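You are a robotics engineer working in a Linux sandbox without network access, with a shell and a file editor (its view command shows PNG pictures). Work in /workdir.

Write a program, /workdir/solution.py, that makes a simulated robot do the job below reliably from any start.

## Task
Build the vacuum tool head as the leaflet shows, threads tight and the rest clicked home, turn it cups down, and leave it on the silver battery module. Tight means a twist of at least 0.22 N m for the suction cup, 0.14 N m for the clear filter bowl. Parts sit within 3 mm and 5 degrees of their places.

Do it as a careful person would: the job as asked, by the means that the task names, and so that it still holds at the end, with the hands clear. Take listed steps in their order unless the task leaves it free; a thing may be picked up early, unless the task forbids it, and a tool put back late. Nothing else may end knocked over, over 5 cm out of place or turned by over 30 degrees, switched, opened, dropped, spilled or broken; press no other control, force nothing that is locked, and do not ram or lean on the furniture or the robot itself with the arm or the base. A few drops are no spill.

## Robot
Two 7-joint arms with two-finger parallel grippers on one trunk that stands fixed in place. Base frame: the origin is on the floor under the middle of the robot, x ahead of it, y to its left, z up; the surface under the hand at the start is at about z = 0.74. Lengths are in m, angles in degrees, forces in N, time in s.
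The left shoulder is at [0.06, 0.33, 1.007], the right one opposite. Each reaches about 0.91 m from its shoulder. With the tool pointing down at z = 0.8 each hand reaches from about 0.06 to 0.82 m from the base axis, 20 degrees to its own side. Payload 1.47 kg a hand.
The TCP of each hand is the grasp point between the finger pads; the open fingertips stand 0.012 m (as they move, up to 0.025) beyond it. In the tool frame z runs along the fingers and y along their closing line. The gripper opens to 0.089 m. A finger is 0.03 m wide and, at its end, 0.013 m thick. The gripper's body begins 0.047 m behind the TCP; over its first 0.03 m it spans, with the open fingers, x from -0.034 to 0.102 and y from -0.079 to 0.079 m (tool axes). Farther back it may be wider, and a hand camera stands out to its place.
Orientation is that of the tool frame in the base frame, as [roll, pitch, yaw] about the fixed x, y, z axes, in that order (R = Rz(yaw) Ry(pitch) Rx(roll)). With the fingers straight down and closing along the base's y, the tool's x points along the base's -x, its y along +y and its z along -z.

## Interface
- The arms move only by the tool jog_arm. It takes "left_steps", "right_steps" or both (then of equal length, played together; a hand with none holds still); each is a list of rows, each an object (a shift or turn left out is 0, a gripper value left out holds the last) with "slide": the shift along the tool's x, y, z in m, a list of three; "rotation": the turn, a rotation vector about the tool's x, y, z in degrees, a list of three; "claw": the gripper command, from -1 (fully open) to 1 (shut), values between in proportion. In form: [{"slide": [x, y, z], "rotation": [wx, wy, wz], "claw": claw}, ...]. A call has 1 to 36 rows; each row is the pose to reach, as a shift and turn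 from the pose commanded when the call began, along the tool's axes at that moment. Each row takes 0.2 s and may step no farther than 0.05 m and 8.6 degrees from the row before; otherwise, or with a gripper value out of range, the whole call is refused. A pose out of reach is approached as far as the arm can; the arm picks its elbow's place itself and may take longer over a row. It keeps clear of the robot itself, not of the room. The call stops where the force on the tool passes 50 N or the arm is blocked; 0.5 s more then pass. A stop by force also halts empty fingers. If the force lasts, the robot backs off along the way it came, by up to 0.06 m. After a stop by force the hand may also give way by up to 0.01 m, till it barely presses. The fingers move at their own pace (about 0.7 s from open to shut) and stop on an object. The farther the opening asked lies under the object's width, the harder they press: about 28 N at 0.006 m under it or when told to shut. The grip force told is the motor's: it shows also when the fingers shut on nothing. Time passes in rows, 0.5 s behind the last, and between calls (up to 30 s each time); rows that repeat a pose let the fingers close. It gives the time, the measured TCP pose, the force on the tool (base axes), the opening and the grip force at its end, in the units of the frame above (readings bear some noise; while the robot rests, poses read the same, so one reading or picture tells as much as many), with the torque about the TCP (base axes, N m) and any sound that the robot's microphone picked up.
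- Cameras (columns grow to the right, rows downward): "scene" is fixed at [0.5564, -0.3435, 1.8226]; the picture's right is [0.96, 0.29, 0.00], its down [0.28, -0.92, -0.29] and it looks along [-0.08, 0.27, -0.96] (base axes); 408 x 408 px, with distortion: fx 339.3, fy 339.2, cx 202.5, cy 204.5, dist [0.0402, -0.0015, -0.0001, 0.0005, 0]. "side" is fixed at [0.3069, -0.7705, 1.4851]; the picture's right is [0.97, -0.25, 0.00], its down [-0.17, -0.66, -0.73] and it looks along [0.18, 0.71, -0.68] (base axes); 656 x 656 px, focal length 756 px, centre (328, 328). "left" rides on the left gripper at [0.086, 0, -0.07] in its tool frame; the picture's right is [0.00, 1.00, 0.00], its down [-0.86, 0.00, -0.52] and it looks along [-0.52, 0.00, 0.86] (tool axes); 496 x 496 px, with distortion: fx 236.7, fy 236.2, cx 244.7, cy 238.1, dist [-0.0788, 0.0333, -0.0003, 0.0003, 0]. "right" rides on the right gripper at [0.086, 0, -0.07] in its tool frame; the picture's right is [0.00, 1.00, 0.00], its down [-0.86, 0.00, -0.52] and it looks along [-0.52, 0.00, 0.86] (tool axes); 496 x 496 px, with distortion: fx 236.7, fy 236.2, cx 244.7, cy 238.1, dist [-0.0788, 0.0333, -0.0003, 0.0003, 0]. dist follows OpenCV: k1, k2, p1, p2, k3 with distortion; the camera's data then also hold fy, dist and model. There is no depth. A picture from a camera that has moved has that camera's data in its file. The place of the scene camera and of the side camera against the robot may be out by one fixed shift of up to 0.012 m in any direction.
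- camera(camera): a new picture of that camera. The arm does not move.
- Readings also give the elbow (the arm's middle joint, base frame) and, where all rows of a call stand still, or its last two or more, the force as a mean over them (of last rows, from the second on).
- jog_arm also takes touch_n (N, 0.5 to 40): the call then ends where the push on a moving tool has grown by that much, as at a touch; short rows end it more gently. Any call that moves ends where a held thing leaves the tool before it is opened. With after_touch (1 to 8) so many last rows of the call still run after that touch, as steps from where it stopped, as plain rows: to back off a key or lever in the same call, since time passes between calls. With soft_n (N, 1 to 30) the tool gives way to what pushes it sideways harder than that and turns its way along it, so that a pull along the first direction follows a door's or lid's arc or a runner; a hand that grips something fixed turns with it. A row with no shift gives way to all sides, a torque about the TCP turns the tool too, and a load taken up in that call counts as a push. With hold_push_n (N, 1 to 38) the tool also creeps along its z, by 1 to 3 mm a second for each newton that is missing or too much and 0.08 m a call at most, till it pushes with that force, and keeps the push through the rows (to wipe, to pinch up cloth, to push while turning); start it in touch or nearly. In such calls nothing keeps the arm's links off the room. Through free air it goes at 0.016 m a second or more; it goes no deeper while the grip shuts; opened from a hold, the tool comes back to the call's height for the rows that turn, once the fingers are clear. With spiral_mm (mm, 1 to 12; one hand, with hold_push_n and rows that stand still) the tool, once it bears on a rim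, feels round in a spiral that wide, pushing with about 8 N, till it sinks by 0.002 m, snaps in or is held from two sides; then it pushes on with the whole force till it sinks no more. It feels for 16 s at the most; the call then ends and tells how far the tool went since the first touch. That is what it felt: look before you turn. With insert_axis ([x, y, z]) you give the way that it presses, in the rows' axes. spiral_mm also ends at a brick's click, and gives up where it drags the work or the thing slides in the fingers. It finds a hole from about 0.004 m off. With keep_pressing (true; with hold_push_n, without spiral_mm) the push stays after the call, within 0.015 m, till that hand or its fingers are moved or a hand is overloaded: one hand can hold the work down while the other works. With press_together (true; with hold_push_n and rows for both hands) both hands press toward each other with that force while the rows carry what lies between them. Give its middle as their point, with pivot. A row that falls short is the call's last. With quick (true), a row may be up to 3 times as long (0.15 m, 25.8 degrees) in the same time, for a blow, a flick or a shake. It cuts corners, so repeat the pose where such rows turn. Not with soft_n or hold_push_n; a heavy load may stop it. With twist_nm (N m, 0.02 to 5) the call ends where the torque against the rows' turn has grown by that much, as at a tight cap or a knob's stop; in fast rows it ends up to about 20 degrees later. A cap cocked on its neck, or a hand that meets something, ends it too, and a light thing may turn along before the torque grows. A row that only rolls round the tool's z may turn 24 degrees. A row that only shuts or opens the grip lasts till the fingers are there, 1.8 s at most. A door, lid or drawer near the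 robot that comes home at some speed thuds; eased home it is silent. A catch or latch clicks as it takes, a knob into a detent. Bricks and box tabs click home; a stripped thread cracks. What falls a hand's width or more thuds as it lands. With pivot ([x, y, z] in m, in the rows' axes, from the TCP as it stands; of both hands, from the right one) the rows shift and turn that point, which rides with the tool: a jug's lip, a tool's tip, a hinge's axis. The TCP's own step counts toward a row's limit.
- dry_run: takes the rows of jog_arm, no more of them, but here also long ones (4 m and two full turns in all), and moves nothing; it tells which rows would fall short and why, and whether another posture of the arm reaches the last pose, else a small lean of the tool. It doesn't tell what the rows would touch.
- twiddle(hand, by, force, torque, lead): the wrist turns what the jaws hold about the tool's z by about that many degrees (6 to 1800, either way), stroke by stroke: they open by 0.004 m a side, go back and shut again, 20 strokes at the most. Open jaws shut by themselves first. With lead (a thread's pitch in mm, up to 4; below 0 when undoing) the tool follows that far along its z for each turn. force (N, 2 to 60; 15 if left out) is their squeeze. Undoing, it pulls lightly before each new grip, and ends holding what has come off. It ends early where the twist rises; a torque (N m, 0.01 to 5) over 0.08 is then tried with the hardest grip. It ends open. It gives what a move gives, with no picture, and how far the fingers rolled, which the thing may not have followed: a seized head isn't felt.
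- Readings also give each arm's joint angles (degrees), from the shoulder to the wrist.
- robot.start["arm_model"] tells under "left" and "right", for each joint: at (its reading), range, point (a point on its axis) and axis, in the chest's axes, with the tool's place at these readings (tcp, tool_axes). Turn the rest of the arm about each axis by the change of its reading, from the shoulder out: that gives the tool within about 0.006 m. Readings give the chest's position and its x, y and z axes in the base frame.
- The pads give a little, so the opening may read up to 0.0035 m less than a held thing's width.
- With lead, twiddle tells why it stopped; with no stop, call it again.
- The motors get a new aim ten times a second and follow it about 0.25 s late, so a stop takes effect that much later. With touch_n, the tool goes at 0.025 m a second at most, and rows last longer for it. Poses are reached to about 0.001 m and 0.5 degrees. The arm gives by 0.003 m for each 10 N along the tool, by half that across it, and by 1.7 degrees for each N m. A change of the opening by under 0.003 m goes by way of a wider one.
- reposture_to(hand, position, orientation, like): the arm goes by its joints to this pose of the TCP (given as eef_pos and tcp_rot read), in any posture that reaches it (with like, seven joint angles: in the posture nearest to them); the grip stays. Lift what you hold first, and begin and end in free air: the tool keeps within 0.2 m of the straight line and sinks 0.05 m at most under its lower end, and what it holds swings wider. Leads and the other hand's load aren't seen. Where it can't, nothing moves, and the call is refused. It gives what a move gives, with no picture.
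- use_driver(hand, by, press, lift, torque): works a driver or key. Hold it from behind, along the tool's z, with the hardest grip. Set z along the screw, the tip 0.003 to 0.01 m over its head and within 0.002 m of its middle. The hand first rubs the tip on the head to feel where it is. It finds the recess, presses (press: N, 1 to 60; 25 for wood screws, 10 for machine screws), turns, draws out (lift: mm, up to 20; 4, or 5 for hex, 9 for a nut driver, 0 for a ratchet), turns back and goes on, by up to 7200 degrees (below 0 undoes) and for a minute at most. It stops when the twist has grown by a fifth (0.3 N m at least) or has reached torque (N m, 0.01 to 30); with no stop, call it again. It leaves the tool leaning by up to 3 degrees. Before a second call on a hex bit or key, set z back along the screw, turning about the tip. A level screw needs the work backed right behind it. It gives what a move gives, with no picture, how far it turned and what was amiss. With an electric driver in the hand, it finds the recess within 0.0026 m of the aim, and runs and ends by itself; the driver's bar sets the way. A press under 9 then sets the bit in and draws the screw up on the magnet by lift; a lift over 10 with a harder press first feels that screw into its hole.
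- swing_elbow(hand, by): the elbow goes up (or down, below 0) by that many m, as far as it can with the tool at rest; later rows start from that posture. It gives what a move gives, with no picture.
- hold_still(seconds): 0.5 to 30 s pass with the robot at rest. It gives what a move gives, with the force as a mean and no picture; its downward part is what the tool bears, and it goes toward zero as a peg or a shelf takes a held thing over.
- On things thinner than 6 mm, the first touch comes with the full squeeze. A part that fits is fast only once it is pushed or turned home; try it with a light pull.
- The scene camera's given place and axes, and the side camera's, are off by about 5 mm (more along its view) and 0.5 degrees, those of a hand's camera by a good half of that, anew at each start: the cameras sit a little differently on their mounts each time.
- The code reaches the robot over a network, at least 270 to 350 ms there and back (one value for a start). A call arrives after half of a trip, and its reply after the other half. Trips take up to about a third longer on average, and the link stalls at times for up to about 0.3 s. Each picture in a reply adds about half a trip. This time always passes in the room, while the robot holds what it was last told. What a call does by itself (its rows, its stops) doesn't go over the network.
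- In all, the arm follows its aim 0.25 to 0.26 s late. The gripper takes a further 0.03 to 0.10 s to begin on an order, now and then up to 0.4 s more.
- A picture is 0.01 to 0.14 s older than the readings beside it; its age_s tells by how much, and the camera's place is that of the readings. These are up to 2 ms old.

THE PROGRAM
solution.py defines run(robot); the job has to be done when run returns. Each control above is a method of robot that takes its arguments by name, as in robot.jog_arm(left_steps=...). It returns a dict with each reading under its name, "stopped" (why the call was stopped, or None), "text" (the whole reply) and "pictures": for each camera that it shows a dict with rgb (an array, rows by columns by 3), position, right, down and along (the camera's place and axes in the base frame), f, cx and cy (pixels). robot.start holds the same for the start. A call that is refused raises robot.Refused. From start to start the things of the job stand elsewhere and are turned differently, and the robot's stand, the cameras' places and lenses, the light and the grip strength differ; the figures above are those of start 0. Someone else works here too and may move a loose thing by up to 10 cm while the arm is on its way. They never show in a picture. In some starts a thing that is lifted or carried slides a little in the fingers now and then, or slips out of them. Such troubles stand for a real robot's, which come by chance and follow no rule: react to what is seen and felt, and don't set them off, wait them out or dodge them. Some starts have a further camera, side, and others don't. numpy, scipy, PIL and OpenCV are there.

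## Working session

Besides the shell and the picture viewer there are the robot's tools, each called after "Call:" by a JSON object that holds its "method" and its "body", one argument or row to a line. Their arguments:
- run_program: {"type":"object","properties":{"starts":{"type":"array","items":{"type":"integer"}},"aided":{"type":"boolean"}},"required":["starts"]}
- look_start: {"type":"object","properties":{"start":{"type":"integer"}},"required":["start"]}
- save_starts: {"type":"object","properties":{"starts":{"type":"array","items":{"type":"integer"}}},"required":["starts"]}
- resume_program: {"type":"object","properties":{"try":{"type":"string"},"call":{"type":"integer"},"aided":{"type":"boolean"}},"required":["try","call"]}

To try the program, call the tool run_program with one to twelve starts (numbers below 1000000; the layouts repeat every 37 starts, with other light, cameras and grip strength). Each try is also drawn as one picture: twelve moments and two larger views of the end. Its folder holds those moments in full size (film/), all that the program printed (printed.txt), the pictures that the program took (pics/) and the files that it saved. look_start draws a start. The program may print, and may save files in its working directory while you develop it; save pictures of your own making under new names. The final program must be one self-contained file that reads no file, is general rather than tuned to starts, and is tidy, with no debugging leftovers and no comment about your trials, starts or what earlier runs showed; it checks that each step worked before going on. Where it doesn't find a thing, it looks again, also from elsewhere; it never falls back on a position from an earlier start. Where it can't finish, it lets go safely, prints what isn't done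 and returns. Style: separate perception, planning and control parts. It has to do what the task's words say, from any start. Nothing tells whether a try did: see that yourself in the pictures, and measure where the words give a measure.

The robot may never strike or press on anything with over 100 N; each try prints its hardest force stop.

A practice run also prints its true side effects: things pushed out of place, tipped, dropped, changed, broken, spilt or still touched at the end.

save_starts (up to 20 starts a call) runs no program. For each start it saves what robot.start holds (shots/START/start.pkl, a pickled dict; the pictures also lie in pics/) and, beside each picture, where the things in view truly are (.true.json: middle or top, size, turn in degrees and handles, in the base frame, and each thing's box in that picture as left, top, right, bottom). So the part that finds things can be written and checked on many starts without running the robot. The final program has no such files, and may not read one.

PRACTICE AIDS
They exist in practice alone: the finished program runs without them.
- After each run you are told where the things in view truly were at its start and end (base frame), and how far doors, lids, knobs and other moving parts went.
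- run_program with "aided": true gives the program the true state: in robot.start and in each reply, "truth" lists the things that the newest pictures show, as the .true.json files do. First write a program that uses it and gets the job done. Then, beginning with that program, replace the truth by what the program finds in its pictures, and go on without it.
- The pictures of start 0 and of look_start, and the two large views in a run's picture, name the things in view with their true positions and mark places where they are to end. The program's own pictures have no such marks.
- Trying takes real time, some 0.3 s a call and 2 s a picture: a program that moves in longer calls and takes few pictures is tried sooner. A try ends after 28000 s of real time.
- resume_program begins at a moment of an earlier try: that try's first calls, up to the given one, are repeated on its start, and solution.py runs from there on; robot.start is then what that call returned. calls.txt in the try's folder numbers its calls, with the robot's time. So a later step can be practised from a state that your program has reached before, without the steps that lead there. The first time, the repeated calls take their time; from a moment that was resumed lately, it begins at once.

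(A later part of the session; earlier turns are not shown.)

View /workdir/v/a.png

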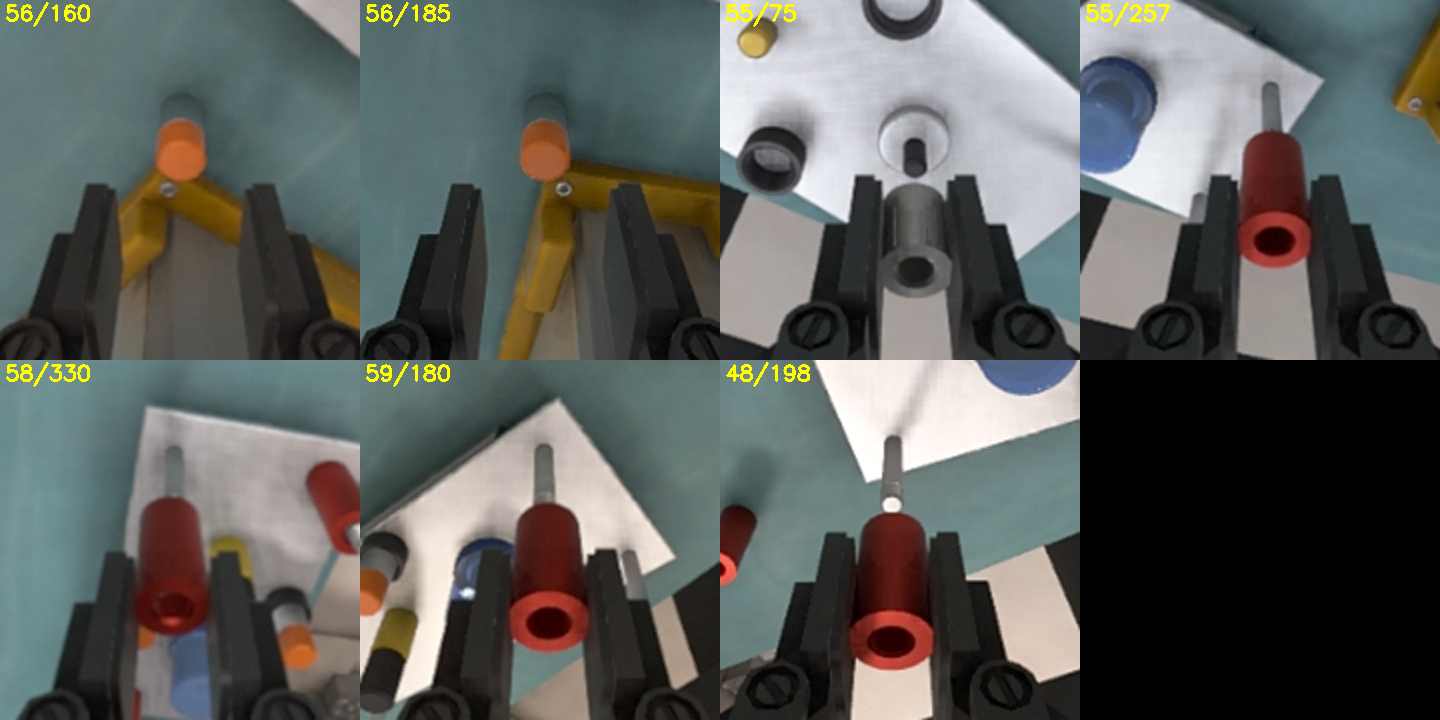

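```bash
cd /workdir && ls && wc -l src/*.py && cat src/a_geometry.py src/b_models.py
```

```text
__pycache__
_dev.py
_e.py
build.sh
colstat.py
core.py
core3.py
core4.py
core5.py
core6.py
dev_util.py
devtail.py
ds.py
e1.py
e10.py
e10_body.py
e10_main.py
e11.py
e2.py
e3.py
e4.py
e5.py
e6.py
e7.py
e8.py
e9.py
ed.py
exp_head.py
fitgeo.py
fitparts.py
geo.py
layouts.py
lib0.py
lint.py
mk.sh
old_ctx3
old_ctx4
p.py
p1.py
p2.py
pics
prof.py
replay.py
runs
shots
solution.py
src
start0
t_chroma.py
t_close.py
t_f.py
t_fall.py
t_fk.py
t_geo.py
t_hover.py
t_hover2.py
t_j.py
t_lab.py
t_n.py
t_pics.py
t_plan.py
t_plate.py
t_rep.py
t_survey.py
v
x.npy
   204 src/a_geometry.py
   120 src/b_models.py
   543 src/c_perception.py
   291 src/d_planning.py
   306 src/e_control.py
   169 src/f_scene.py
   609 src/g_job.py
  2242 total
"""Builds the vacuum tool head from its loose parts and sets it, cups down, on the battery module.

Sections: geometry, what the things look like, perception, planning, control, and the job itself.
Lengths are in metres and angles in degrees; model dimensions are written in millimetres.
"""
from dataclasses import dataclass, field
from functools import cached_property, lru_cache
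from itertools import cycle, product

import cv2
import numpy as np
from scipy.spatial.transform import Rotation

MM = 1e-3
BENCH_Z = 0.74
UP = np.array([0.0, 0.0, 1.0])


class Setback(Exception):
    """A step did not work out; it can be tried again after a new look."""


# ======================================================================================
# Geometry
# ======================================================================================

def turn(axis, degrees):
    return Rotation.from_euler(axis, degrees, degrees=True).as_matrix()


def heading(vector):
    return float(np.degrees(np.arctan2(vector[1], vector[0])))


def wrap(degrees):
    return (degrees + 180.0) % 360.0 - 180.0


def unit(vectors):
    return vectors / (np.linalg.norm(vectors, axis=-1, keepdims=True) + 1e-12)


def apart(a, b):
    """Horizontal distance between two points."""
    return float(np.hypot(a[0] - b[0], a[1] - b[1]))


class Pose:
    """A rigid placement: position p and rotation matrix R."""

    def __init__(self, p=(0, 0, 0), R=None):
        self.p = np.array(p, float)
        self.R = np.eye(3) if R is None else np.array(R, float)

    def __matmul__(self, other):
        return Pose(self.R @ other.p + self.p, self.R @ other.R)

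    def __call__(self, points):
        return np.asarray(points, float) @ self.R.T + self.p

    def inverse(self):
        return Pose(-self.R.T @ self.p, self.R.T)

    def shifted(self, offset):
        return Pose(self.p + offset, self.R)

    def varied(self, change):
        """This pose shifted by change[:3] and turned about its origin by the vector change[3:] (rad)."""
        return Pose(self.p + change[:3], Rotation.from_rotvec(change[3:]).as_matrix() @ self.R)

    def change_to(self, other):
        return np.r_[other.p - self.p, Rotation.from_matrix(other.R @ self.R.T).as_rotvec()]

    @property
    def yaw(self):
        return heading(self.R[:, 0])


def tool_yaw(pose):
    """The heading of the hand camera's side of a tool pose."""
    return heading(pose.R[:, 1]) + 90


def tool_pose(position, yaw, tilt=0.0):
    """Fingers down, hand camera toward yaw; a tilt swings the fingers toward the camera's side."""
    return Pose(position, turn("z", yaw) @ turn("y", -tilt) @ np.diag([1.0, -1.0, -1.0]))


class Round:
    """A cylinder or cone with its axis along z. Dimensions in millimetres."""

    def __init__(self, z0, z1, r0, r1=None, at=(0, 0), colours=(), rims=(0, 1)):
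        self.z0, self.z1, self.r0 = z0 * MM, z1 * MM, r0 * MM
        self.r1 = self.r0 if r1 is None else r1 * MM
        self.centre = np.array(at, float) * MM
        self.colours, self.rims = colours, rims
        self.slope = (self.r1 - self.r0) / (self.z1 - self.z0)

    def surface(self, angle, share):
        z = share * (self.z1 - self.z0)
        radius = self.r0 + self.slope * z
        return np.c_[self.centre[0] + radius * np.cos(angle), self.centre[1] + radius * np.sin(angle), self.z0 + z]

    @cached_property
    def corners(self):
        angle = np.tile(np.linspace(0, 2 * np.pi, 20, endpoint=False), 2)
        return self.surface(angle, np.repeat([0.0, 1.0], 20))

    def edges(self, eye, step):
        """Points on the rims and on the outline seen from eye, with the edge's direction at each."""
        points, ways = [np.zeros((0, 3))], [np.zeros((0, 3))]
        for end in self.rims:
            angle = np.linspace(0, 2 * np.pi, max(8, int(2 * np.pi * self.r1 / step)), endpoint=False)
            points.append(self.surface(angle, np.full(len(angle), float(end))))
            ways.append(np.c_[-np.sin(angle), np.cos(angle), 0 * angle])
        toward = eye[:2] - self.centre
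        cosine = (self.r0 + self.slope * (eye[2] - self.z0)) / (np.hypot(*toward) + 1e-9)
        if abs(cosine) < 1:
            count = max(1, int((self.z1 - self.z0) / step))
            angle = np.radians(heading(toward)) + np.repeat([-1, 1], count) * np.arccos(cosine)
            points.append(self.surface(angle, np.tile((np.arange(count) + 0.5) / count, 2)))
            ways.append(unit(np.c_[self.slope * np.cos(angle), self.slope * np.sin(angle), np.ones(2 * count)]))
        return np.concatenate(points), np.concatenate(ways)

    def hides(self, eye, points, margin):
        """Which sight lines from the points to the eye cross this solid, grown by the margin."""
        sight = eye - points
        rise = np.where(np.abs(sight[:, 2]) < 1e-9, 1e-9, sight[:, 2])
        ends = np.sort([(self.z0 - margin - points[:, 2]) / rise, (self.z1 + margin - points[:, 2]) / rise], axis=0)
        first, last = np.maximum(ends[0], 0), np.minimum(ends[1], 1)
        radius = self.r0 + margin + self.slope * (points[:, 2] - self.z0)
        offset = points[:, :2] - self.centre
        a = (sight[:, :2] ** 2).sum(1) - (self.slope * rise) ** 2
        b = (offset * sight[:, :2]).sum(1) - radius * self.slope * rise
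        c = (offset ** 2).sum(1) - radius ** 2
        t = np.stack([first, last, np.clip(-b / np.where(a == 0, 1e-12, a), first, last)])
        return (first < last) & ((a * t * t + 2 * b * t + c).min(0) < 0)

    def distance(self, points):
        radial = np.linalg.norm(points[:, :2] - self.centre, axis=1) - max(self.r0, self.r1)
        axial = np.maximum(self.z0 - points[:, 2], points[:, 2] - self.z1)
        return signed_length(np.c_[radial, axial])


class Block:
    """A box along the axes. Dimensions in millimetres; if outlined, its top's edges are used in fits."""

    def __init__(self, low, high, outlined=False):
        self.low, self.high = np.minimum(low, high) * MM, np.maximum(low, high) * MM
        self.outlined, self.colours = outlined, ()

    @cached_property
    def corners(self):
        return self.filled(np.inf)

    def filled(self, step):
        axes = [np.linspace(a, b, 2 + int((b - a) / step)) for a, b in zip(self.low, self.high)]
        return np.stack(np.meshgrid(*axes), -1).reshape(-1, 3)

    def edges(self, eye, step):
        points, ways = [np.zeros((0, 3))], [np.zeros((0, 3))]
        for axis in (0, 1) if self.outlined else ():
            along = np.arange(self.low[axis] + step, self.high[axis], 1.5 * step)
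            for side in (self.low, self.high):
                line = np.tile([side[0], side[1], self.high[2]], (len(along), 1))
                line[:, axis] = along
                points.append(line)
                ways.append(np.tile(np.eye(3)[axis], (len(along), 1)))
        return np.concatenate(points), np.concatenate(ways)

    def hides(self, eye, points, margin):
        sight = eye - points
        sight = np.where(np.abs(sight) < 1e-9, 1e-9, sight)
        a, b = (self.low - margin - points) / sight, (self.high + margin - points) / sight
        return np.maximum(np.minimum(a, b).max(1), 0) < np.minimum(np.maximum(a, b).min(1), 1)

    def distance(self, points):
        return signed_length(np.maximum(self.low - points, points - self.high))


def signed_length(excess):
    return np.linalg.norm(np.maximum(excess, 0), axis=1) + np.minimum(excess.max(1), 0)


@dataclass
class Body:
    """Solids at a pose."""
    solids: list
    pose: Pose

    def hides(self, eye, points, margin):
        back = self.pose.inverse()
        eye, points = back(eye), back(points)
        return np.any([solid.hides(eye, points, margin) for solid in self.solids], axis=0)

    @cached_property
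    def corners(self):
        return self.pose(np.concatenate([solid.corners for solid in self.solids]))

    def distance(self, points):
        points = self.pose.inverse()(points)
        return np.min([solid.distance(points) for solid in self.solids], axis=0)


# ======================================================================================
# What the things look like
# ======================================================================================

OTHER, BENCH, BLACK, GREY, WHITE, METAL, RED, ORANGE, YELLOW, BLUE, UNSEEN = range(11)


@dataclass(eq=False)
class Kind:
    """A kind of part, standing on z = 0 the way it goes onto the turned-over frame."""
    name: str
    colour: int         # the colour that it is found by
    solids: list
    height: float
    width: float        # where the fingers hold it
    grip: float         # height of the fingertips over its foot when it is held
    clicks: bool = False
    torque: float = 0   # the least twist of a tight thread; 0 if it is not screwed
    pitch: float = 0
    leans: tuple = (90, 180)    # how far from upright it can come to rest when it has fallen

    @property
    def radius(self):
        return max(max(solid.r0, solid.r1) for solid in self.solids)


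def bore(z, radius):
    """The mouth of a bore in an end face."""
    return Round(z - 0.01, z + 0.01, radius, rims=(1,))


FILTER = Kind("white filter", WHITE, [Round(0, 23.3, 9.2, colours=(WHITE, GREY)), bore(0, 4.4), bore(23.3, 4.4)],
              0.024, 0.018, 0.006, leans=(90,))
BOWL = Kind("clear filter bowl", BLUE,
            [Round(0, 8, 16.8, colours=(BLUE,)), Round(8, 36.6, 16.3, colours=(BLUE,), rims=(1,)), bore(0, 13)],
            0.038, 0.032, 0.014, torque=0.14, pitch=1.5 * MM)
EJECTOR = Kind("yellow ejector", YELLOW,
               [Round(0, 24.6, 9.5, colours=(YELLOW,)), Round(24.6, 34.2, 3.7)],
               0.035, 0.019, 0.008, clicks=True, leans=(90,))
SILENCER = Kind("black silencer", BLACK, [Round(0, 22.3, 8.85, colours=(BLACK,)), bore(0, 4.4)],
                0.024, 0.018, 0.006, clicks=True)
SENSOR = Kind("orange tipped sensor", ORANGE,
              [Round(0, 22.2, 7.8, rims=(0,)), Round(22.2, 34.9, 7.8, colours=(ORANGE,))],
              0.036, 0.016, 0.016, clicks=True)
SPACER = Kind("red spacer", RED, [Round(0, 39.6, 9.8, colours=(RED,)), bore(0, 5.2), bore(39.6, 5.2)],
              0.040, 0.020, 0.016, leans=(90,))
CUP = Kind("suction cup", BLACK,
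           [Round(0, 13, 12.1, rims=(0,)), Round(13, 18, 13.7, 18.2, colours=(BLACK,), rims=(1,)),
            Round(18, 23.3, 18.2, 16.8, colours=(BLACK,), rims=()),
            Round(23.3, 35.6, 16.8, 20, colours=(BLACK,), rims=(1,))],
           0.036, 0.040, 0.014, torque=0.22, pitch=1.25 * MM, leans=(73, 83, 180))
KINDS = (CUP, BOWL, SPACER, EJECTOR, SENSOR, FILTER, SILENCER)
HEAD_BY_BOWL = Kind("tool head", BLUE, BOWL.solids, BOWL.height, BOWL.width, BOWL.grip)
FLANGE = Kind("tool head", ORANGE, [Round(0, 20, 21.3, colours=(ORANGE,))], 0.02, 0.044, 0.004)

# The frame lies turned over: z = 0 is the bench and x runs from the filter's end to the ejector's.
PLATE_TOP = 27
HEAD_HEIGHT = 0.103
STUDS = [(x, y) for x in (-82, 82) for y in (-34, 34)]
RINGS = [(9, -37), (9, 37)]
FRAME = ([Block((-99.5, -48.4, 20), (99.5, 48.4, 26.4), outlined=True), Block((-68, -45, 0), (68, 45, 20)),
          Round(26.4, 32.1, 11.3, at=(-26, 0)), Round(32.1, 46.5, 3.7, at=(-26, 0)), Round(26.4, 37.8, 4.8, at=(36, 0))]
         + [Round(26.4, 37, 11.3, at=at) for at in RINGS] + [Round(26.4, 74.6, 3.8, at=at) for at in STUDS])

# The head's top side, cups down: z = 0 is the top of the rails, with the flange between them.
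HEAD_TOP = [Block((-99.5, -48.4, -26.4), (99.5, 48.4, -23), outlined=True), Round(-23, -3, 21.3, rims=(1,)),
            Block((-72, -46, -20), (72, -24, 0)), Block((-72, 24, -20), (72, 46, 0))]
TURNED_OVER = Pose(R=turn("x", 180))

MODULE_HEIGHT = 0.097
MODULE = [Block((-125, -75, 0), (125, 75, 97), outlined=True), Block((-140, -75, 0), (140, 75, 94)),
          Block((-158, -92, 0), (158, 92, 30))]


@dataclass(eq=False)
class Seat:
    """A place on the frame. Heights of the part's foot, in millimetres: mouth is where it meets what
    it goes onto, home is where it ends, and a screwed part first comes to rest higher by its thread."""
    kind: Kind
    at: tuple
    mouth: float
    home: float
    thread: float = 0
    height: float = None    # where its part is now; None while the seat is empty
    tight: bool = False

    def point(self, height):
        return np.array([*self.at, height]) * MM


def leaflet_seats():
    """The seats in the leaflet's order."""
    return ([Seat(FILTER, (-26, 0), 48, 34), Seat(BOWL, (-26, 0), 58, PLATE_TOP, thread=4.6),
             Seat(EJECTOR, (36, 0), 39, PLATE_TOP), Seat(SILENCER, (36, 0), 62, 53)]
            + [Seat(SENSOR, at, 38, PLATE_TOP) for at in RINGS] + [Seat(SPACER, at, 76, PLATE_TOP) for at in STUDS]
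            + [Seat(CUP, at, 76, 67, thread=5) for at in STUDS])


FULL_OPENING = 0.089
FINGER_HALF_WIDTH = 0.015


def fingertip(opening):
    """How far the fingertips stand beyond the TCP; they swing on links 55 mm long."""
    return 0.025 - 0.055 + np.sqrt(0.055 ** 2 - (opening / 2 - 0.0085) ** 2)


def gripper_solids(opening):
    """Fingers and links, then palm, wrist and camera, in the tool frame."""
    gap, tip = opening / 2 / MM, fingertip(opening) / MM
    solids = []
    for side in (-1, 1):
        solids += [Block((-15.5, side * gap, tip - 42), (15.5, side * (gap + 13), tip)),
                   Block((-15.5, side * gap, -50), (15.5, side * (gap + 27), tip - 36))]
    span = max(gap + 35, 58)
    return solids + [Block((-20, -span, -90), (20, span, -47)), Block((-36, -48, -170), (36, 48, -47)),
                     Block((-78, -25, -170), (-36, 25, -100)), Block((64, -24, -100), (110, 24, -47)),
                     Block((-48, -48, -300), (48, 48, -170))]
```

```bash
cd /workdir && cat src/c_perception.py
```

```text
# ======================================================================================
# Perception
# ======================================================================================

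BENCH_RGB = np.array([70.0, 105.0, 105.0])
CAMERA_IN_TOOL = Pose((0.086, 0, -0.07), np.array([[0, 1, 0], [-0.8564, 0, -0.5163], [-0.5163, 0, 0.8564]]).T)


def bench_colour(rgb):
    """The bench's colour in this picture, which sets the white balance; None if little of it shows."""
    pixels = rgb[::2, ::2].reshape(-1, 3).astype(np.float32)
    r, g, b = pixels.T
    teal = (g > 1.18 * r) & (b > 1.1 * r) & (b < 1.2 * g) & (g > 35)
    if teal.sum() < 800:
        return None
    pixels = pixels[teal]
    return np.median(pixels[pixels[:, 1] >= np.percentile(pixels[:, 1], 30)], axis=0)


def colour_labels(balanced):
    r, g, b = cv2.GaussianBlur(balanced, (0, 0), 0.7).transpose(2, 0, 1) + 6
    redness, blueness = r / g, b / g
    plain = (blueness > 0.8) & (blueness < 1.16) & (redness < 1.25)
    rules = [((redness > 1.6) & (blueness > np.where(redness > 2.9, 0.6, 0.76)) & (r > 28), RED),
             ((redness > 1.4) & (blueness <= 0.76) & (r > 70), ORANGE),
             ((redness > 0.85) & (redness <= 1.4) & (blueness < 0.68) & (g > 60), YELLOW),
             ((blueness >= 1.16) & (redness < 1.0) & (b > 55), BLUE),
             ((g < 48) | (plain & (redness > 0.8) & (g < 84)), BLACK),
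             (plain & (redness <= 0.8), BENCH),
             (plain & (g > 125), WHITE),
             (plain, GREY)]
    return np.select([rule for rule, _ in rules], [label for _, label in rules], OTHER).astype(np.uint8)


class View:
    """A hand camera's picture. The camera's true place is its stated one times its mount."""

    def __init__(self, picture, mount, balance, opening):
        self.mount = mount
        axes = np.array([picture["right"], picture["down"], picture["along"]]).T
        self.stated = Pose(picture["position"], Rotation.from_matrix(axes).as_matrix())
        self.focal = np.array([picture["f"], picture.get("fy", picture["f"])])
        self.centre = np.array([picture["cx"], picture["cy"]])
        self.distortion = np.array(picture.get("dist", np.zeros(5)), float)
        self.image = (picture["rgb"] * (BENCH_RGB / balance)).astype(np.float32)
        self.labels = colour_labels(self.image)
        self.glare = picture["rgb"].max(2) > 245
        self.tool = self.stated @ CAMERA_IN_TOOL.inverse()
        self.gripper = Body(gripper_solids(opening)[:6], self.tool)

    @property
    def pose(self):
        return self.stated @ self.mount.pose

    def lens(self, seen):
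        """Pixels of points given in the camera's frame."""
        flat = np.clip(seen[..., :2] / np.maximum(seen[..., 2:], 1e-3), -3, 3)
        x, y = flat[..., 0], flat[..., 1]
        r = x * x + y * y
        k1, k2, p1, p2, k3 = self.distortion
        radial = 1 + r * (k1 + r * (k2 + r * k3))
        bent = np.stack([x * radial + 2 * p1 * x * y + p2 * (r + 2 * x * x),
                         y * radial + p1 * (r + 2 * y * y) + 2 * p2 * x * y], -1)
        return bent * self.focal + self.centre

    def project(self, points):
        return self.lens(self.pose.inverse()(points))

    def on_level(self, pixel, z):
        """The point at height z that a pixel shows; None if its ray does not go down."""
        flat = (np.array(pixel, float) - self.centre) / self.focal
        flat = cv2.undistortPoints(flat.reshape(1, 1, 2), np.eye(3), self.distortion).ravel()
        pose = self.pose
        ray = pose.R @ np.r_[flat, 1]
        return pose.p + ray * (z - pose.p[2]) / ray[2] if ray[2] < -0.2 else None

    def inside(self, pixels, border=0):
        size = np.array(self.labels.shape[::-1])
        return ((pixels >= border) & (pixels <= size - 1 - border)).all(-1)

    def shows(self, points, blockers=(), margin=MM):
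        """Which points are in the picture and hidden neither by the hand nor by the blockers."""
        pixels = self.project(points)
        free, eye = self.inside(pixels, 4), self.pose.p
        free[free] = ~self.gripper.hides(eye, points[free], margin)
        for body in blockers:
            outline = self.project(body.corners)
            near = free & ((pixels > outline.min(0) - 6) & (pixels < outline.max(0) + 6)).all(1)
            if near.any():
                free[near] = ~body.hides(eye, points[near], margin)
        return free

    def labels_at(self, points):
        pixels = np.rint(self.project(points)).astype(int)
        within = self.inside(pixels)
        found = np.full(within.shape, UNSEEN, np.uint8)
        found[within] = self.labels[pixels[within][:, 1], pixels[within][:, 0]]
        return found

    def paint(self, canvas, body, grow=0, by_solid=False):
        """Draws the body's solids on a canvas of the picture's size, the far ones first."""
        eye = self.pose.p
        outlines = [body.pose(solid.corners) for solid in body.solids]
        for index in np.argsort([-np.linalg.norm(points.mean(0) - eye) for points in outlines]):
            hull = cv2.convexHull(np.rint(self.project(outlines[index]) * 16).astype(np.int32))
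            cv2.fillConvexPoly(canvas, hull, int(index) + 1 if by_solid else 1, shift=4)
            if grow:
                cv2.polylines(canvas, [hull], True, 1, thickness=2 * grow, shift=4)
        return canvas

    def masked_labels(self, blockers):
        """The colour labels, with what the hand and the blockers cover marked as unseen."""
        covered = np.zeros_like(self.labels)
        for body in [self.gripper, *blockers]:
            self.paint(covered, body, grow=2)
        return np.where(covered > 0, UNSEEN, self.labels)

    def metal_apart(self, labels):
        """The labels with the pale ones sorted into the cold white of metal and the warm white of plastic."""
        _, g, b = cv2.GaussianBlur(self.image, (0, 0), 1.0).transpose(2, 0, 1) + 6
        pale = np.where((b > 0.972 * g) | self.glare, METAL, WHITE).astype(np.uint8)
        return np.where(np.isin(labels, (GREY, WHITE)), pale, labels)


@dataclass
class Mount:
    """How a camera sits off its stated place, in its own frame."""
    pose: Pose = field(default_factory=Pose)


# -------------------------------------------------------------------- fitting models to edges

def visible_edges(view, bodies, blockers, step):
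    """The edges of the bodies that the view should show, as points and directions in the base frame."""
    eye = view.pose.p
    points, ways = [], []
    for body in bodies:
        local_eye = body.pose.inverse()(eye)
        for solid in body.solids:
            some_points, some_ways = solid.edges(local_eye, step)
            points.append(body.pose(some_points))
            ways.append(some_ways @ body.pose.R.T)
    points, ways = np.concatenate(points), np.concatenate(ways)
    keep = view.shows(points, blockers)
    for body in bodies:
        keep[keep] = ~body.hides(eye, points[keep], -0.2 * MM)
    return points[keep], ways[keep]


def find_edges(view, points, ways, reach):
    """Searches across each model edge for the picture's edge: its pixel, the normal, and a weight."""
    pixels = view.project(points)
    along = unit(view.project(points + ways * 0.2 * MM) - pixels)
    normal = np.c_[along[:, 1], -along[:, 0]]
    offsets = np.arange(-reach - 1, reach + 1.01, 0.25)
    line = pixels[:, None] + normal[:, None] * offsets[None, :, None]
    profile = sum(cv2.remap(view.image, (line + along[:, None] * k).astype(np.float32), None, cv2.INTER_CUBIC,
                            borderMode=cv2.BORDER_REPLICATE) for k in (-1, 0, 1)) / 3
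    slope, offsets = np.linalg.norm(profile[:, 4:] - profile[:, :-4], axis=2), offsets[2:-2]
    before, here, after = slope[:, :-2], slope[:, 1:-1], slope[:, 2:]
    peaks = here * ((here >= before) & (here > after))
    best = np.arange(len(points)), (peaks * np.exp(-(offsets[1:-1] / reach) ** 2)).argmax(1)
    bend = np.minimum(before[best] - 2 * here[best] + after[best], -1e-6)
    offset = offsets[1:-1][best[1]] + 0.25 * np.clip(0.5 * (before[best] - after[best]) / bend, -1, 1)
    return pixels + normal * offset[:, None], normal, np.clip((peaks[best] - 4) / 14, 0, 1)


@dataclass
class Fit:
    pose: Pose
    support: float      # the share of the model's visible edge that the pictures bear out
    count: int          # how many edge points were in view


SLIDING = np.diag([0.03, 0.03, 0, 0, 0, 0])[:2]
SEATED = np.diag([0.0005, 0.0005, 0.005, 0, 0, 0])[:3]
PLANAR = np.diag([0.03, 0.03, 0, 0, 0, 0.3])[[0, 1, 5]]
TUMBLING = np.diag([0.03, 0.03, 0.005, 0.2, 0.2, 0.3])
SWAYING = np.diag([0.01, 0.01, 0.01, 0.05, 0.05, 0.05])
MOUNT_PLAY = np.diag([0.004, 0.004, 0.008, 0.006, 0.006, 0.006])


def fit_model(views, bodies_at, start, freedom, reaches, blockers=(), step=2 * MM, free_mount=False):
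    """Moves a model till its edges lie on those of the pictures.

    bodies_at gives the model's bodies at a pose. Each row of freedom is a change of pose by one
    standard deviation. reaches are the search widths in pixels, one for each round. With free_mount
    the mount that the views share is fitted too, and is left as fitted.
    """
    mount = views[0].mount
    first_mount, split = mount.pose, len(freedom)
    x = np.zeros(split + 6 * free_mount)

    def poses(x):
        return start.varied(x[:split] @ freedom), first_mount.varied(x[split:] @ MOUNT_PLAY) if free_mount else None

    def misses(x):
        pose, mounted = poses(x)
        return np.concatenate([
            ((view.lens(((view.stated @ (mounted or view.mount.pose)).inverse() @ pose)(points)) - pixels) * normal).sum(1)
            for view, points, pixels, normal, _ in edges])

    for reach in reaches:
        pose, edges = poses(x)[0], []
        for view in views:
            points, ways = visible_edges(view, bodies_at(pose), blockers, step)
            if len(points):
                edges.append((view, pose.inverse()(points), *find_edges(view, points, ways, reach)))
        if not edges:
            return Fit(start, 0.0, 0)
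        strength = np.concatenate([edge[4] for edge in edges])
        miss = misses(x)
        slopes = np.array([(misses(x + 1e-4 * axis) - miss) / 1e-4 for axis in np.eye(len(x))]).T
        change = np.zeros(len(x))
        for scale in (reach / 2, reach / 3, reach / 4, reach / 4):
            weight = strength / (1 + ((miss + slopes @ change) / scale) ** 2) ** 2
            change = -np.linalg.solve(slopes.T @ (slopes * weight[:, None]) + np.eye(len(x)),
                                      slopes.T @ (miss * weight) + x)
        x = x + change
        if free_mount:
            mount.pose = poses(x)[1]
    support = float(np.mean((np.abs(misses(x)) < 0.8) * np.minimum(2 * strength, 1)))
    return Fit(poses(x)[0], support, len(strength))


# -------------------------------------------------------------------- the frame and the module

class Grid:
    """Square cells over the part of the room that the arms work in."""
    CELL = 0.005
    LOW, HIGH = np.array([0.2, -0.7]), np.array([1.05, 0.75])

    @classmethod
    def points(cls, z):
        x, y = (np.arange(low, high, cls.CELL) for low, high in zip(cls.LOW, cls.HIGH))
        return np.stack(np.broadcast_arrays(x[:, None], y[None, :], z), -1)

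    @classmethod
    def labels(cls, view, z):
        """The view's colour labels laid on the level z."""
        pixels = view.project(cls.points(z)).astype(np.float32)
        return cv2.remap(view.masked_labels(()), pixels, None, cv2.INTER_NEAREST, borderValue=UNSEEN)


def find_rectangles(views, z, half_size, band, count):
    """Likely poses of a pale rectangle at height z with bare bench in a band around it."""
    laid = np.array([Grid.labels(view, z) for view in views])
    seen = np.maximum((laid != UNSEEN).sum(0), 1)
    bench = ((laid == BENCH).sum(0) / seen).astype(np.float32)
    pale = (np.isin(laid, (GREY, WHITE)).sum(0) / seen).astype(np.float32)
    radius = int((np.hypot(*half_size) + band[1]) / Grid.CELL) + 1
    offsets = np.stack(np.mgrid[-radius:radius + 1, -radius:radius + 1], -1) * Grid.CELL
    yaws, scores = np.arange(0, 180, 5), []
    for yaw in yaws:
        beyond = (np.abs(offsets @ turn("z", yaw)[:2, :2]) - half_size).max(-1)
        within, around = (beyond < 0).astype(np.float32), ((beyond > band[0]) & (beyond < band[1])).astype(np.float32)
        scores.append(cv2.filter2D(pale - bench, -1, within / within.sum(), borderType=cv2.BORDER_CONSTANT)
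                      + cv2.filter2D(bench - pale / 2, -1, around / around.sum(), borderType=cv2.BORDER_CONSTANT))
    best, best_yaw = np.max(scores, axis=0), yaws[np.argmax(scores, axis=0)]
    places, found = Grid.points(BENCH_Z), []
    for _ in range(count):
        cell = np.unravel_index(best.argmax(), best.shape)
        found.append(Pose(places[cell], turn("z", best_yaw[cell])))
        best[np.linalg.norm(places - places[cell], axis=-1) < 0.06] = -np.inf
    return found


def search_frame(views, frame_at):
    """The frame's pose from wide views, or None."""
    fits = [fit_model(views, frame_at, Pose(guess.p, guess.R @ turn("z", flip)), PLANAR, (6, 4, 3, 2), step=3 * MM)
            for guess in find_rectangles(views, BENCH_Z + 0.026, (0.1, 0.049), (0.003, 0.02), 3) for flip in (0, 180)]

    def merit(fit):
        dark = [solid.surface(np.arange(12) * np.pi / 6, np.full(12, 0.7)) for solid in FRAME[5:7]]
        labels = np.concatenate([view.labels_at(fit.pose(np.concatenate(dark))) for view in views])
        return fit.support + 0.3 * np.mean(labels == BLACK) if fit.count > 80 else 0

    best = max(fits, key=merit)
    return best.pose if merit(best) > 0.4 else None


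def search_module(views):
    """The battery module's pose from wide views, or None."""
    fits = [fit_model(views, lambda pose: [Body(MODULE, pose)], guess, PLANAR, (8, 5, 3, 2), step=3 * MM)
            for guess in find_rectangles(views, BENCH_Z + MODULE_HEIGHT, (0.125, 0.075), (0.004, 0.05), 2)]
    best = max(fits, key=lambda fit: fit.support * (fit.count > 80))
    return best.pose if best.support > 0.35 else None


def fit_head(views, frame, freedom=SWAYING):
    """Fits the head's top side near a pose of the frame; the fit's pose is the frame's too."""
    fits = [fit_model(views, lambda pose: [Body(HEAD_TOP, pose @ TURNED_OVER)], frame, freedom, reaches)
            for reaches in ((5, 4, 2.5, 1.5), (16, 12, 8, 6, 4, 2.5, 1.5))]
    return max(fits, key=lambda fit: fit.support * (fit.count > 80))


def search_head(views):
    """The frame's pose if the head stands cups down on the bench or on the module; else None."""
    fits = []
    for level in (BENCH_Z + HEAD_HEIGHT, BENCH_Z + HEAD_HEIGHT + MODULE_HEIGHT):
        places = []
        for _, _, place in PartFinder(views, (), Ground(level - 0.015)).patches(FLANGE):
            if all(apart(place, other) > 0.01 for other in places):
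                places.append(np.r_[place[:2], level])
        fits += [fit_head(views, Pose(place, turn("z", yaw)) @ TURNED_OVER, PLANAR)
                 for place, yaw in product(places, range(0, 180, 15))]
    best = max(fits, key=lambda fit: fit.support, default=None)
    return best.pose if best and best.support > 0.55 else None


def calibrate(views, frame_at, frame_pose):
    """Fits a hand camera's mount and the frame's pose together, from views around the frame."""
    return fit_model(views, frame_at, frame_pose, PLANAR, (12, 9, 6, 4, 3, 2, 1.5, 1.5), free_mount=True)


# -------------------------------------------------------------------- loose parts

@dataclass
class Ground:
    """A level that parts rest on, and its colours."""
    level: float
    colours: tuple = ()


ON_BENCH = Ground(BENCH_Z, (BENCH,))
ON_PLATE = Ground(BENCH_Z + PLATE_TOP * MM, (METAL, BENCH))


@dataclass(eq=False)
class Part:
    kind: Kind
    pose: Pose
    score: float = 1.0      # how well its colours and edges agree with the pictures
    evidence: float = 0.0   # edge points that the pictures bear out, less those that they do not

    @cached_property
    def body(self):
        return Body(self.kind.solids, self.pose)

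    @property
    def middle(self):
        return self.pose(UP * self.kind.height / 2)

    @property
    def lowest(self):
        return self.body.corners[:, 2].min()

    @property
    def upright(self):
        return self.pose.R[2, 2] > 0.95

    @property
    def inverted(self):
        return self.pose.R[2, 2] < -0.9

    @property
    def ground(self):
        return ON_PLATE if self.lowest > BENCH_Z + 0.018 else ON_BENCH


def resting(kind, place, lean, yaw):
    """A part resting with its middle over the place, its axis leaning from upright toward the yaw."""
    part = Part(kind, Pose(place, turn("z", yaw) @ turn("y", lean)))
    return Part(kind, part.pose.shifted(place - np.r_[part.middle[:2], part.lowest]))


def colour_match(view, labels, part, ground_colours):
    """How well the part's colours and outline agree with the labels; None if it is mostly unseen."""
    if not view.inside(view.project(part.middle), 3):
        return None
    drawn = view.paint(np.zeros_like(labels), part.body, by_solid=True)
    left, top, width, height = cv2.boundingRect(drawn)
    pad = 3 + max(width, height) // 5
    window = np.s_[max(top - pad, 0):top + height + pad, max(left - pad, 0):left + width + pad]
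    drawn, labels = drawn[window], labels[window]
    depth = cv2.distanceTransform((drawn > 0).astype(np.uint8), cv2.DIST_L2, 3)
    beyond = cv2.distanceTransform((drawn == 0).astype(np.uint8), cv2.DIST_L2, 3)
    seen = labels != UNSEEN
    coloured, right = np.zeros_like(seen), np.zeros_like(seen)
    for index, solid in enumerate(part.kind.solids):
        if solid.colours:
            coloured |= (drawn == index + 1) & (depth > 1.5)
            right |= (drawn == index + 1) & np.isin(labels, solid.colours)
    around = (beyond > 1) & (beyond < pad) & seen
    if (coloured & seen).sum() < max(6, 0.6 * coloured.sum()) or around.sum() < 10:
        return None
    spill = np.mean(labels[around] == part.kind.colour)
    ground = np.mean(np.isin(labels[around], ground_colours))
    return right[coloured & seen].mean() * max(1 - 1.5 * spill, 0) * min(1, 0.3 + 2 * ground)


class PartFinder:
    """Finds loose parts on one level in a set of views, leaving out what the blockers cover."""

    def __init__(self, views, blockers, ground):
        self.views, self.blockers, self.ground = views, blockers, ground
        self.labels = [view.masked_labels(blockers) for view in views]
        if METAL in ground.colours:
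            self.labels = [view.metal_apart(labels) for view, labels in zip(views, self.labels)]

    def score(self, part):
        matches = [colour_match(view, labels, part, self.ground.colours) for view, labels in zip(self.views, self.labels)]
        matches = sorted((match for match in matches if match is not None), reverse=True)
        if not matches:
            return 0.0
        return float(np.mean(matches[:max(2, len(matches) - 1)])) * (0.9 if len(matches) == 1 < len(self.views) else 1)

    def is_gone(self, part):
        """Whether some view shows bare bench where the part should be."""
        for view, labels in zip(self.views, self.labels):
            if view.inside(view.project(part.middle), 10):
                if np.mean(labels[view.paint(np.zeros_like(labels), part.body) > 0] == BENCH) > 0.7:
                    return True
        return False

    def refine(self, part, freedom=None):
        if freedom is None:
            freedom = SLIDING if abs(part.pose.R[2, 2]) > 0.95 else PLANAR
        views = [view for view in self.views if view.inside(view.project(part.middle), 3)]
        if not views:
            return Part(part.kind, part.pose, 0.0)
        to_middle = Pose(UP * part.kind.height / 2)
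        fit = fit_model(views, lambda pose: [Body(part.kind.solids, pose @ to_middle.inverse())], part.pose @ to_middle,
                        freedom, (4, 2.5, 1.5), self.blockers, step=1.5 * MM)
        fitted = Part(part.kind, fit.pose @ to_middle.inverse(), evidence=fit.count * (2 * fit.support - 1))
        fitted.score = self.score(fitted) * min(1, 0.2 + fit.support)
        return fitted

    def pinpoint(self, part):
        """The part's exact place, if it is within about a centimetre of where it is thought to be."""
        offsets = [np.array([x, y, 0]) * 0.004 for x, y in product(range(-2, 3), repeat=2) if abs(x * y) < 4]
        return likeliest([self.refine(Part(part.kind, part.pose.shifted(offset))) for offset in offsets])

    def patches(self, kind):
        """The views and centre pixels of the patches that have the kind's colour and about its size."""
        for view, labels in zip(self.views, self.labels):
            mask = cv2.morphologyEx((labels == kind.colour).astype(np.uint8), cv2.MORPH_OPEN, np.ones((2, 2)))
            _, _, stats, centres = cv2.connectedComponentsWithStats(mask)
            for area, centre in zip(stats[1:, cv2.CC_STAT_AREA], centres[1:]):
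                place = view.on_level(centre, self.ground.level + kind.height / 2)
                if place is None or (place[:2] < Grid.LOW).any() or (place[:2] > Grid.HIGH).any():
                    continue
                disc = np.pi * (kind.radius * view.focal[0] / np.linalg.norm(place - view.pose.p)) ** 2
                if 0.35 * disc < area < 10 * disc:
                    yield view, centre, place

    def guesses(self, kind, view, pixel, lean):
        """The likelier ways for a part to rest at that lean with its colour at the pixel."""
        coloured = [solid for solid in kind.solids if kind.colour in solid.colours]
        middle, top = (coloured[0].z0 + coloured[-1].z1) / 2, coloured[-1].z1
        guesses = []
        for yaw, height in product(range(0, 360, 20), [middle]) if lean % 180 else product([0], [middle, top]):
            pose = resting(kind, UP * self.ground.level, lean, yaw).pose
            patch = pose(UP * height)
            guess = Part(kind, pose.shifted(view.on_level(pixel, patch[2]) - patch))
            guess.score = self.score(guess)
            guesses.append(guess)
        guesses.sort(key=lambda guess: -guess.score)
        return [guess for guess in guesses[:6] if guess.score > max(0.2, 0.8 * guesses[0].score)]

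    def find(self, kind, leans, where, least):
        """The parts of the kind that rest at one of the leans, in places that pass the test where."""
        found = []
        for view, pixel, place in self.patches(kind):
            if where(place) and all(apart(place, part.middle) > 0.012 or part.score < 0.7 for part in found):
                fitted = [self.refine(guess) for lean in leans for guess in self.guesses(kind, view, pixel, lean)]
                if fitted and likeliest(fitted).score > least:
                    found.append(likeliest(fitted))
        return distinct(found)


def likeliest(parts):
    """Of readings of one thing that agree about equally well, the one that explains the most edges."""
    best = max(part.score for part in parts)
    return max((part for part in parts if part.score >= 0.88 * best), key=lambda part: part.evidence)


def overlap(part, other):
    return apart(part.middle, other.middle) < 0.8 * (part.kind.radius + other.kind.radius)


def distinct(parts):
    """Of parts that claim the same place, keeps the likeliest; the surest come first."""
    kept = []
    while parts:
        surest = max(parts, key=lambda part: part.score)
        kept.append(likeliest([part for part in parts if overlap(part, surest)]))
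        parts = [part for part in parts if not overlap(part, surest)]
    return kept


def fit_in_hand(view, kind, held):
    """Fits a held part's pose in the tool frame. It can slide and turn only along the pads."""
    x, y, z = view.tool.R.T
    freedom = np.array([[*x * MM, 0, 0, 0], [*y * 0.5 * MM, 0, 0, 0], [*z * 3 * MM, 0, 0, 0], [0, 0, 0, *y * 0.03]])
    fits = [fit_model([view], lambda pose: [Body(kind.solids, pose)], (view.tool @ held).shifted(-UP * sag * MM),
                      freedom, (4, 3, 2, 1.5, 1.5), step=MM) for sag in (0, 4, 8)]
    best = max(fits, key=lambda fit: fit.support)
    return Fit(view.tool.inverse() @ best.pose, best.support, best.count)


# -------------------------------------------------------------------- the bench and the leaflet

class Bench:
    """The cells that some view shows as bare bench, and how far each cell lies from the bench's edge."""

    def __init__(self, views):
        self.bare = np.any([Grid.labels(view, BENCH_Z) == BENCH for view in views], axis=0)
        wide = cv2.morphologyEx(self.bare.astype(np.uint8), cv2.MORPH_OPEN, np.ones((5, 5)))
        _, patches, stats, _ = cv2.connectedComponentsWithStats(wide)
        largest = patches == 1 + stats[1:, cv2.CC_STAT_AREA].argmax()
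        top = cv2.fillConvexPoly(np.zeros_like(wide), cv2.convexHull(cv2.findNonZero(largest.astype(np.uint8))), 1)
        self.margins = cv2.distanceTransform(np.pad(top, 1), cv2.DIST_L2, 3)[1:-1, 1:-1] * Grid.CELL

    def margin(self, points):
        cells = np.clip(np.rint((points[..., :2] - Grid.LOW) / Grid.CELL), 0, np.array(self.bare.shape) - 1).astype(int)
        return self.margins[cells[..., 0], cells[..., 1]]


def search_leaflet(views, bench, others):
    """The leaflet's stand as a slab leaning back from its front edge; None if it does not show."""
    places = Grid.points(BENCH_Z)
    pale = np.any([np.isin(Grid.labels(view, BENCH_Z), (GREY, WHITE)) for view in views], axis=0) & ~bench
    for body in others:
        pale &= body.distance(places.reshape(-1, 3) + UP * 0.02).reshape(pale.shape) > 0.03
    pale = cv2.morphologyEx(pale.astype(np.uint8), cv2.MORPH_OPEN, np.ones((9, 9))) > 0
    front = pale[8:] & ~pale[7:-1] & bench[6:-2] & bench[:-8]
    front &= (bench[::-1].cumsum(0)[::-1].max(1) > 0)[8:, None]
    columns = np.flatnonzero(front.any(0))
    edge = places[8 + front.argmax(0)[columns], columns, :2]
    best = np.zeros((0, 2))
    for yaw in range(-30, 31):
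        depth = edge @ turn("z", yaw)[:2, 0]
        together = np.abs(depth[:, None] - depth) < Grid.CELL
        if len(edge) and together.sum(1).max() > len(best):
            best, best_yaw = edge[together[together.sum(1).argmax()]], yaw
    if len(best) < 40:
        return None
    half = np.ptp(best[:, 1]) / 2 / MM + 10
    middle = np.r_[(best.min(0) + best.max(0)) / 2, BENCH_Z]
    return Body([Block((0, -half, 0), (100, half, 305))], Pose(middle, turn("z", best_yaw) @ turn("y", 29)))
```

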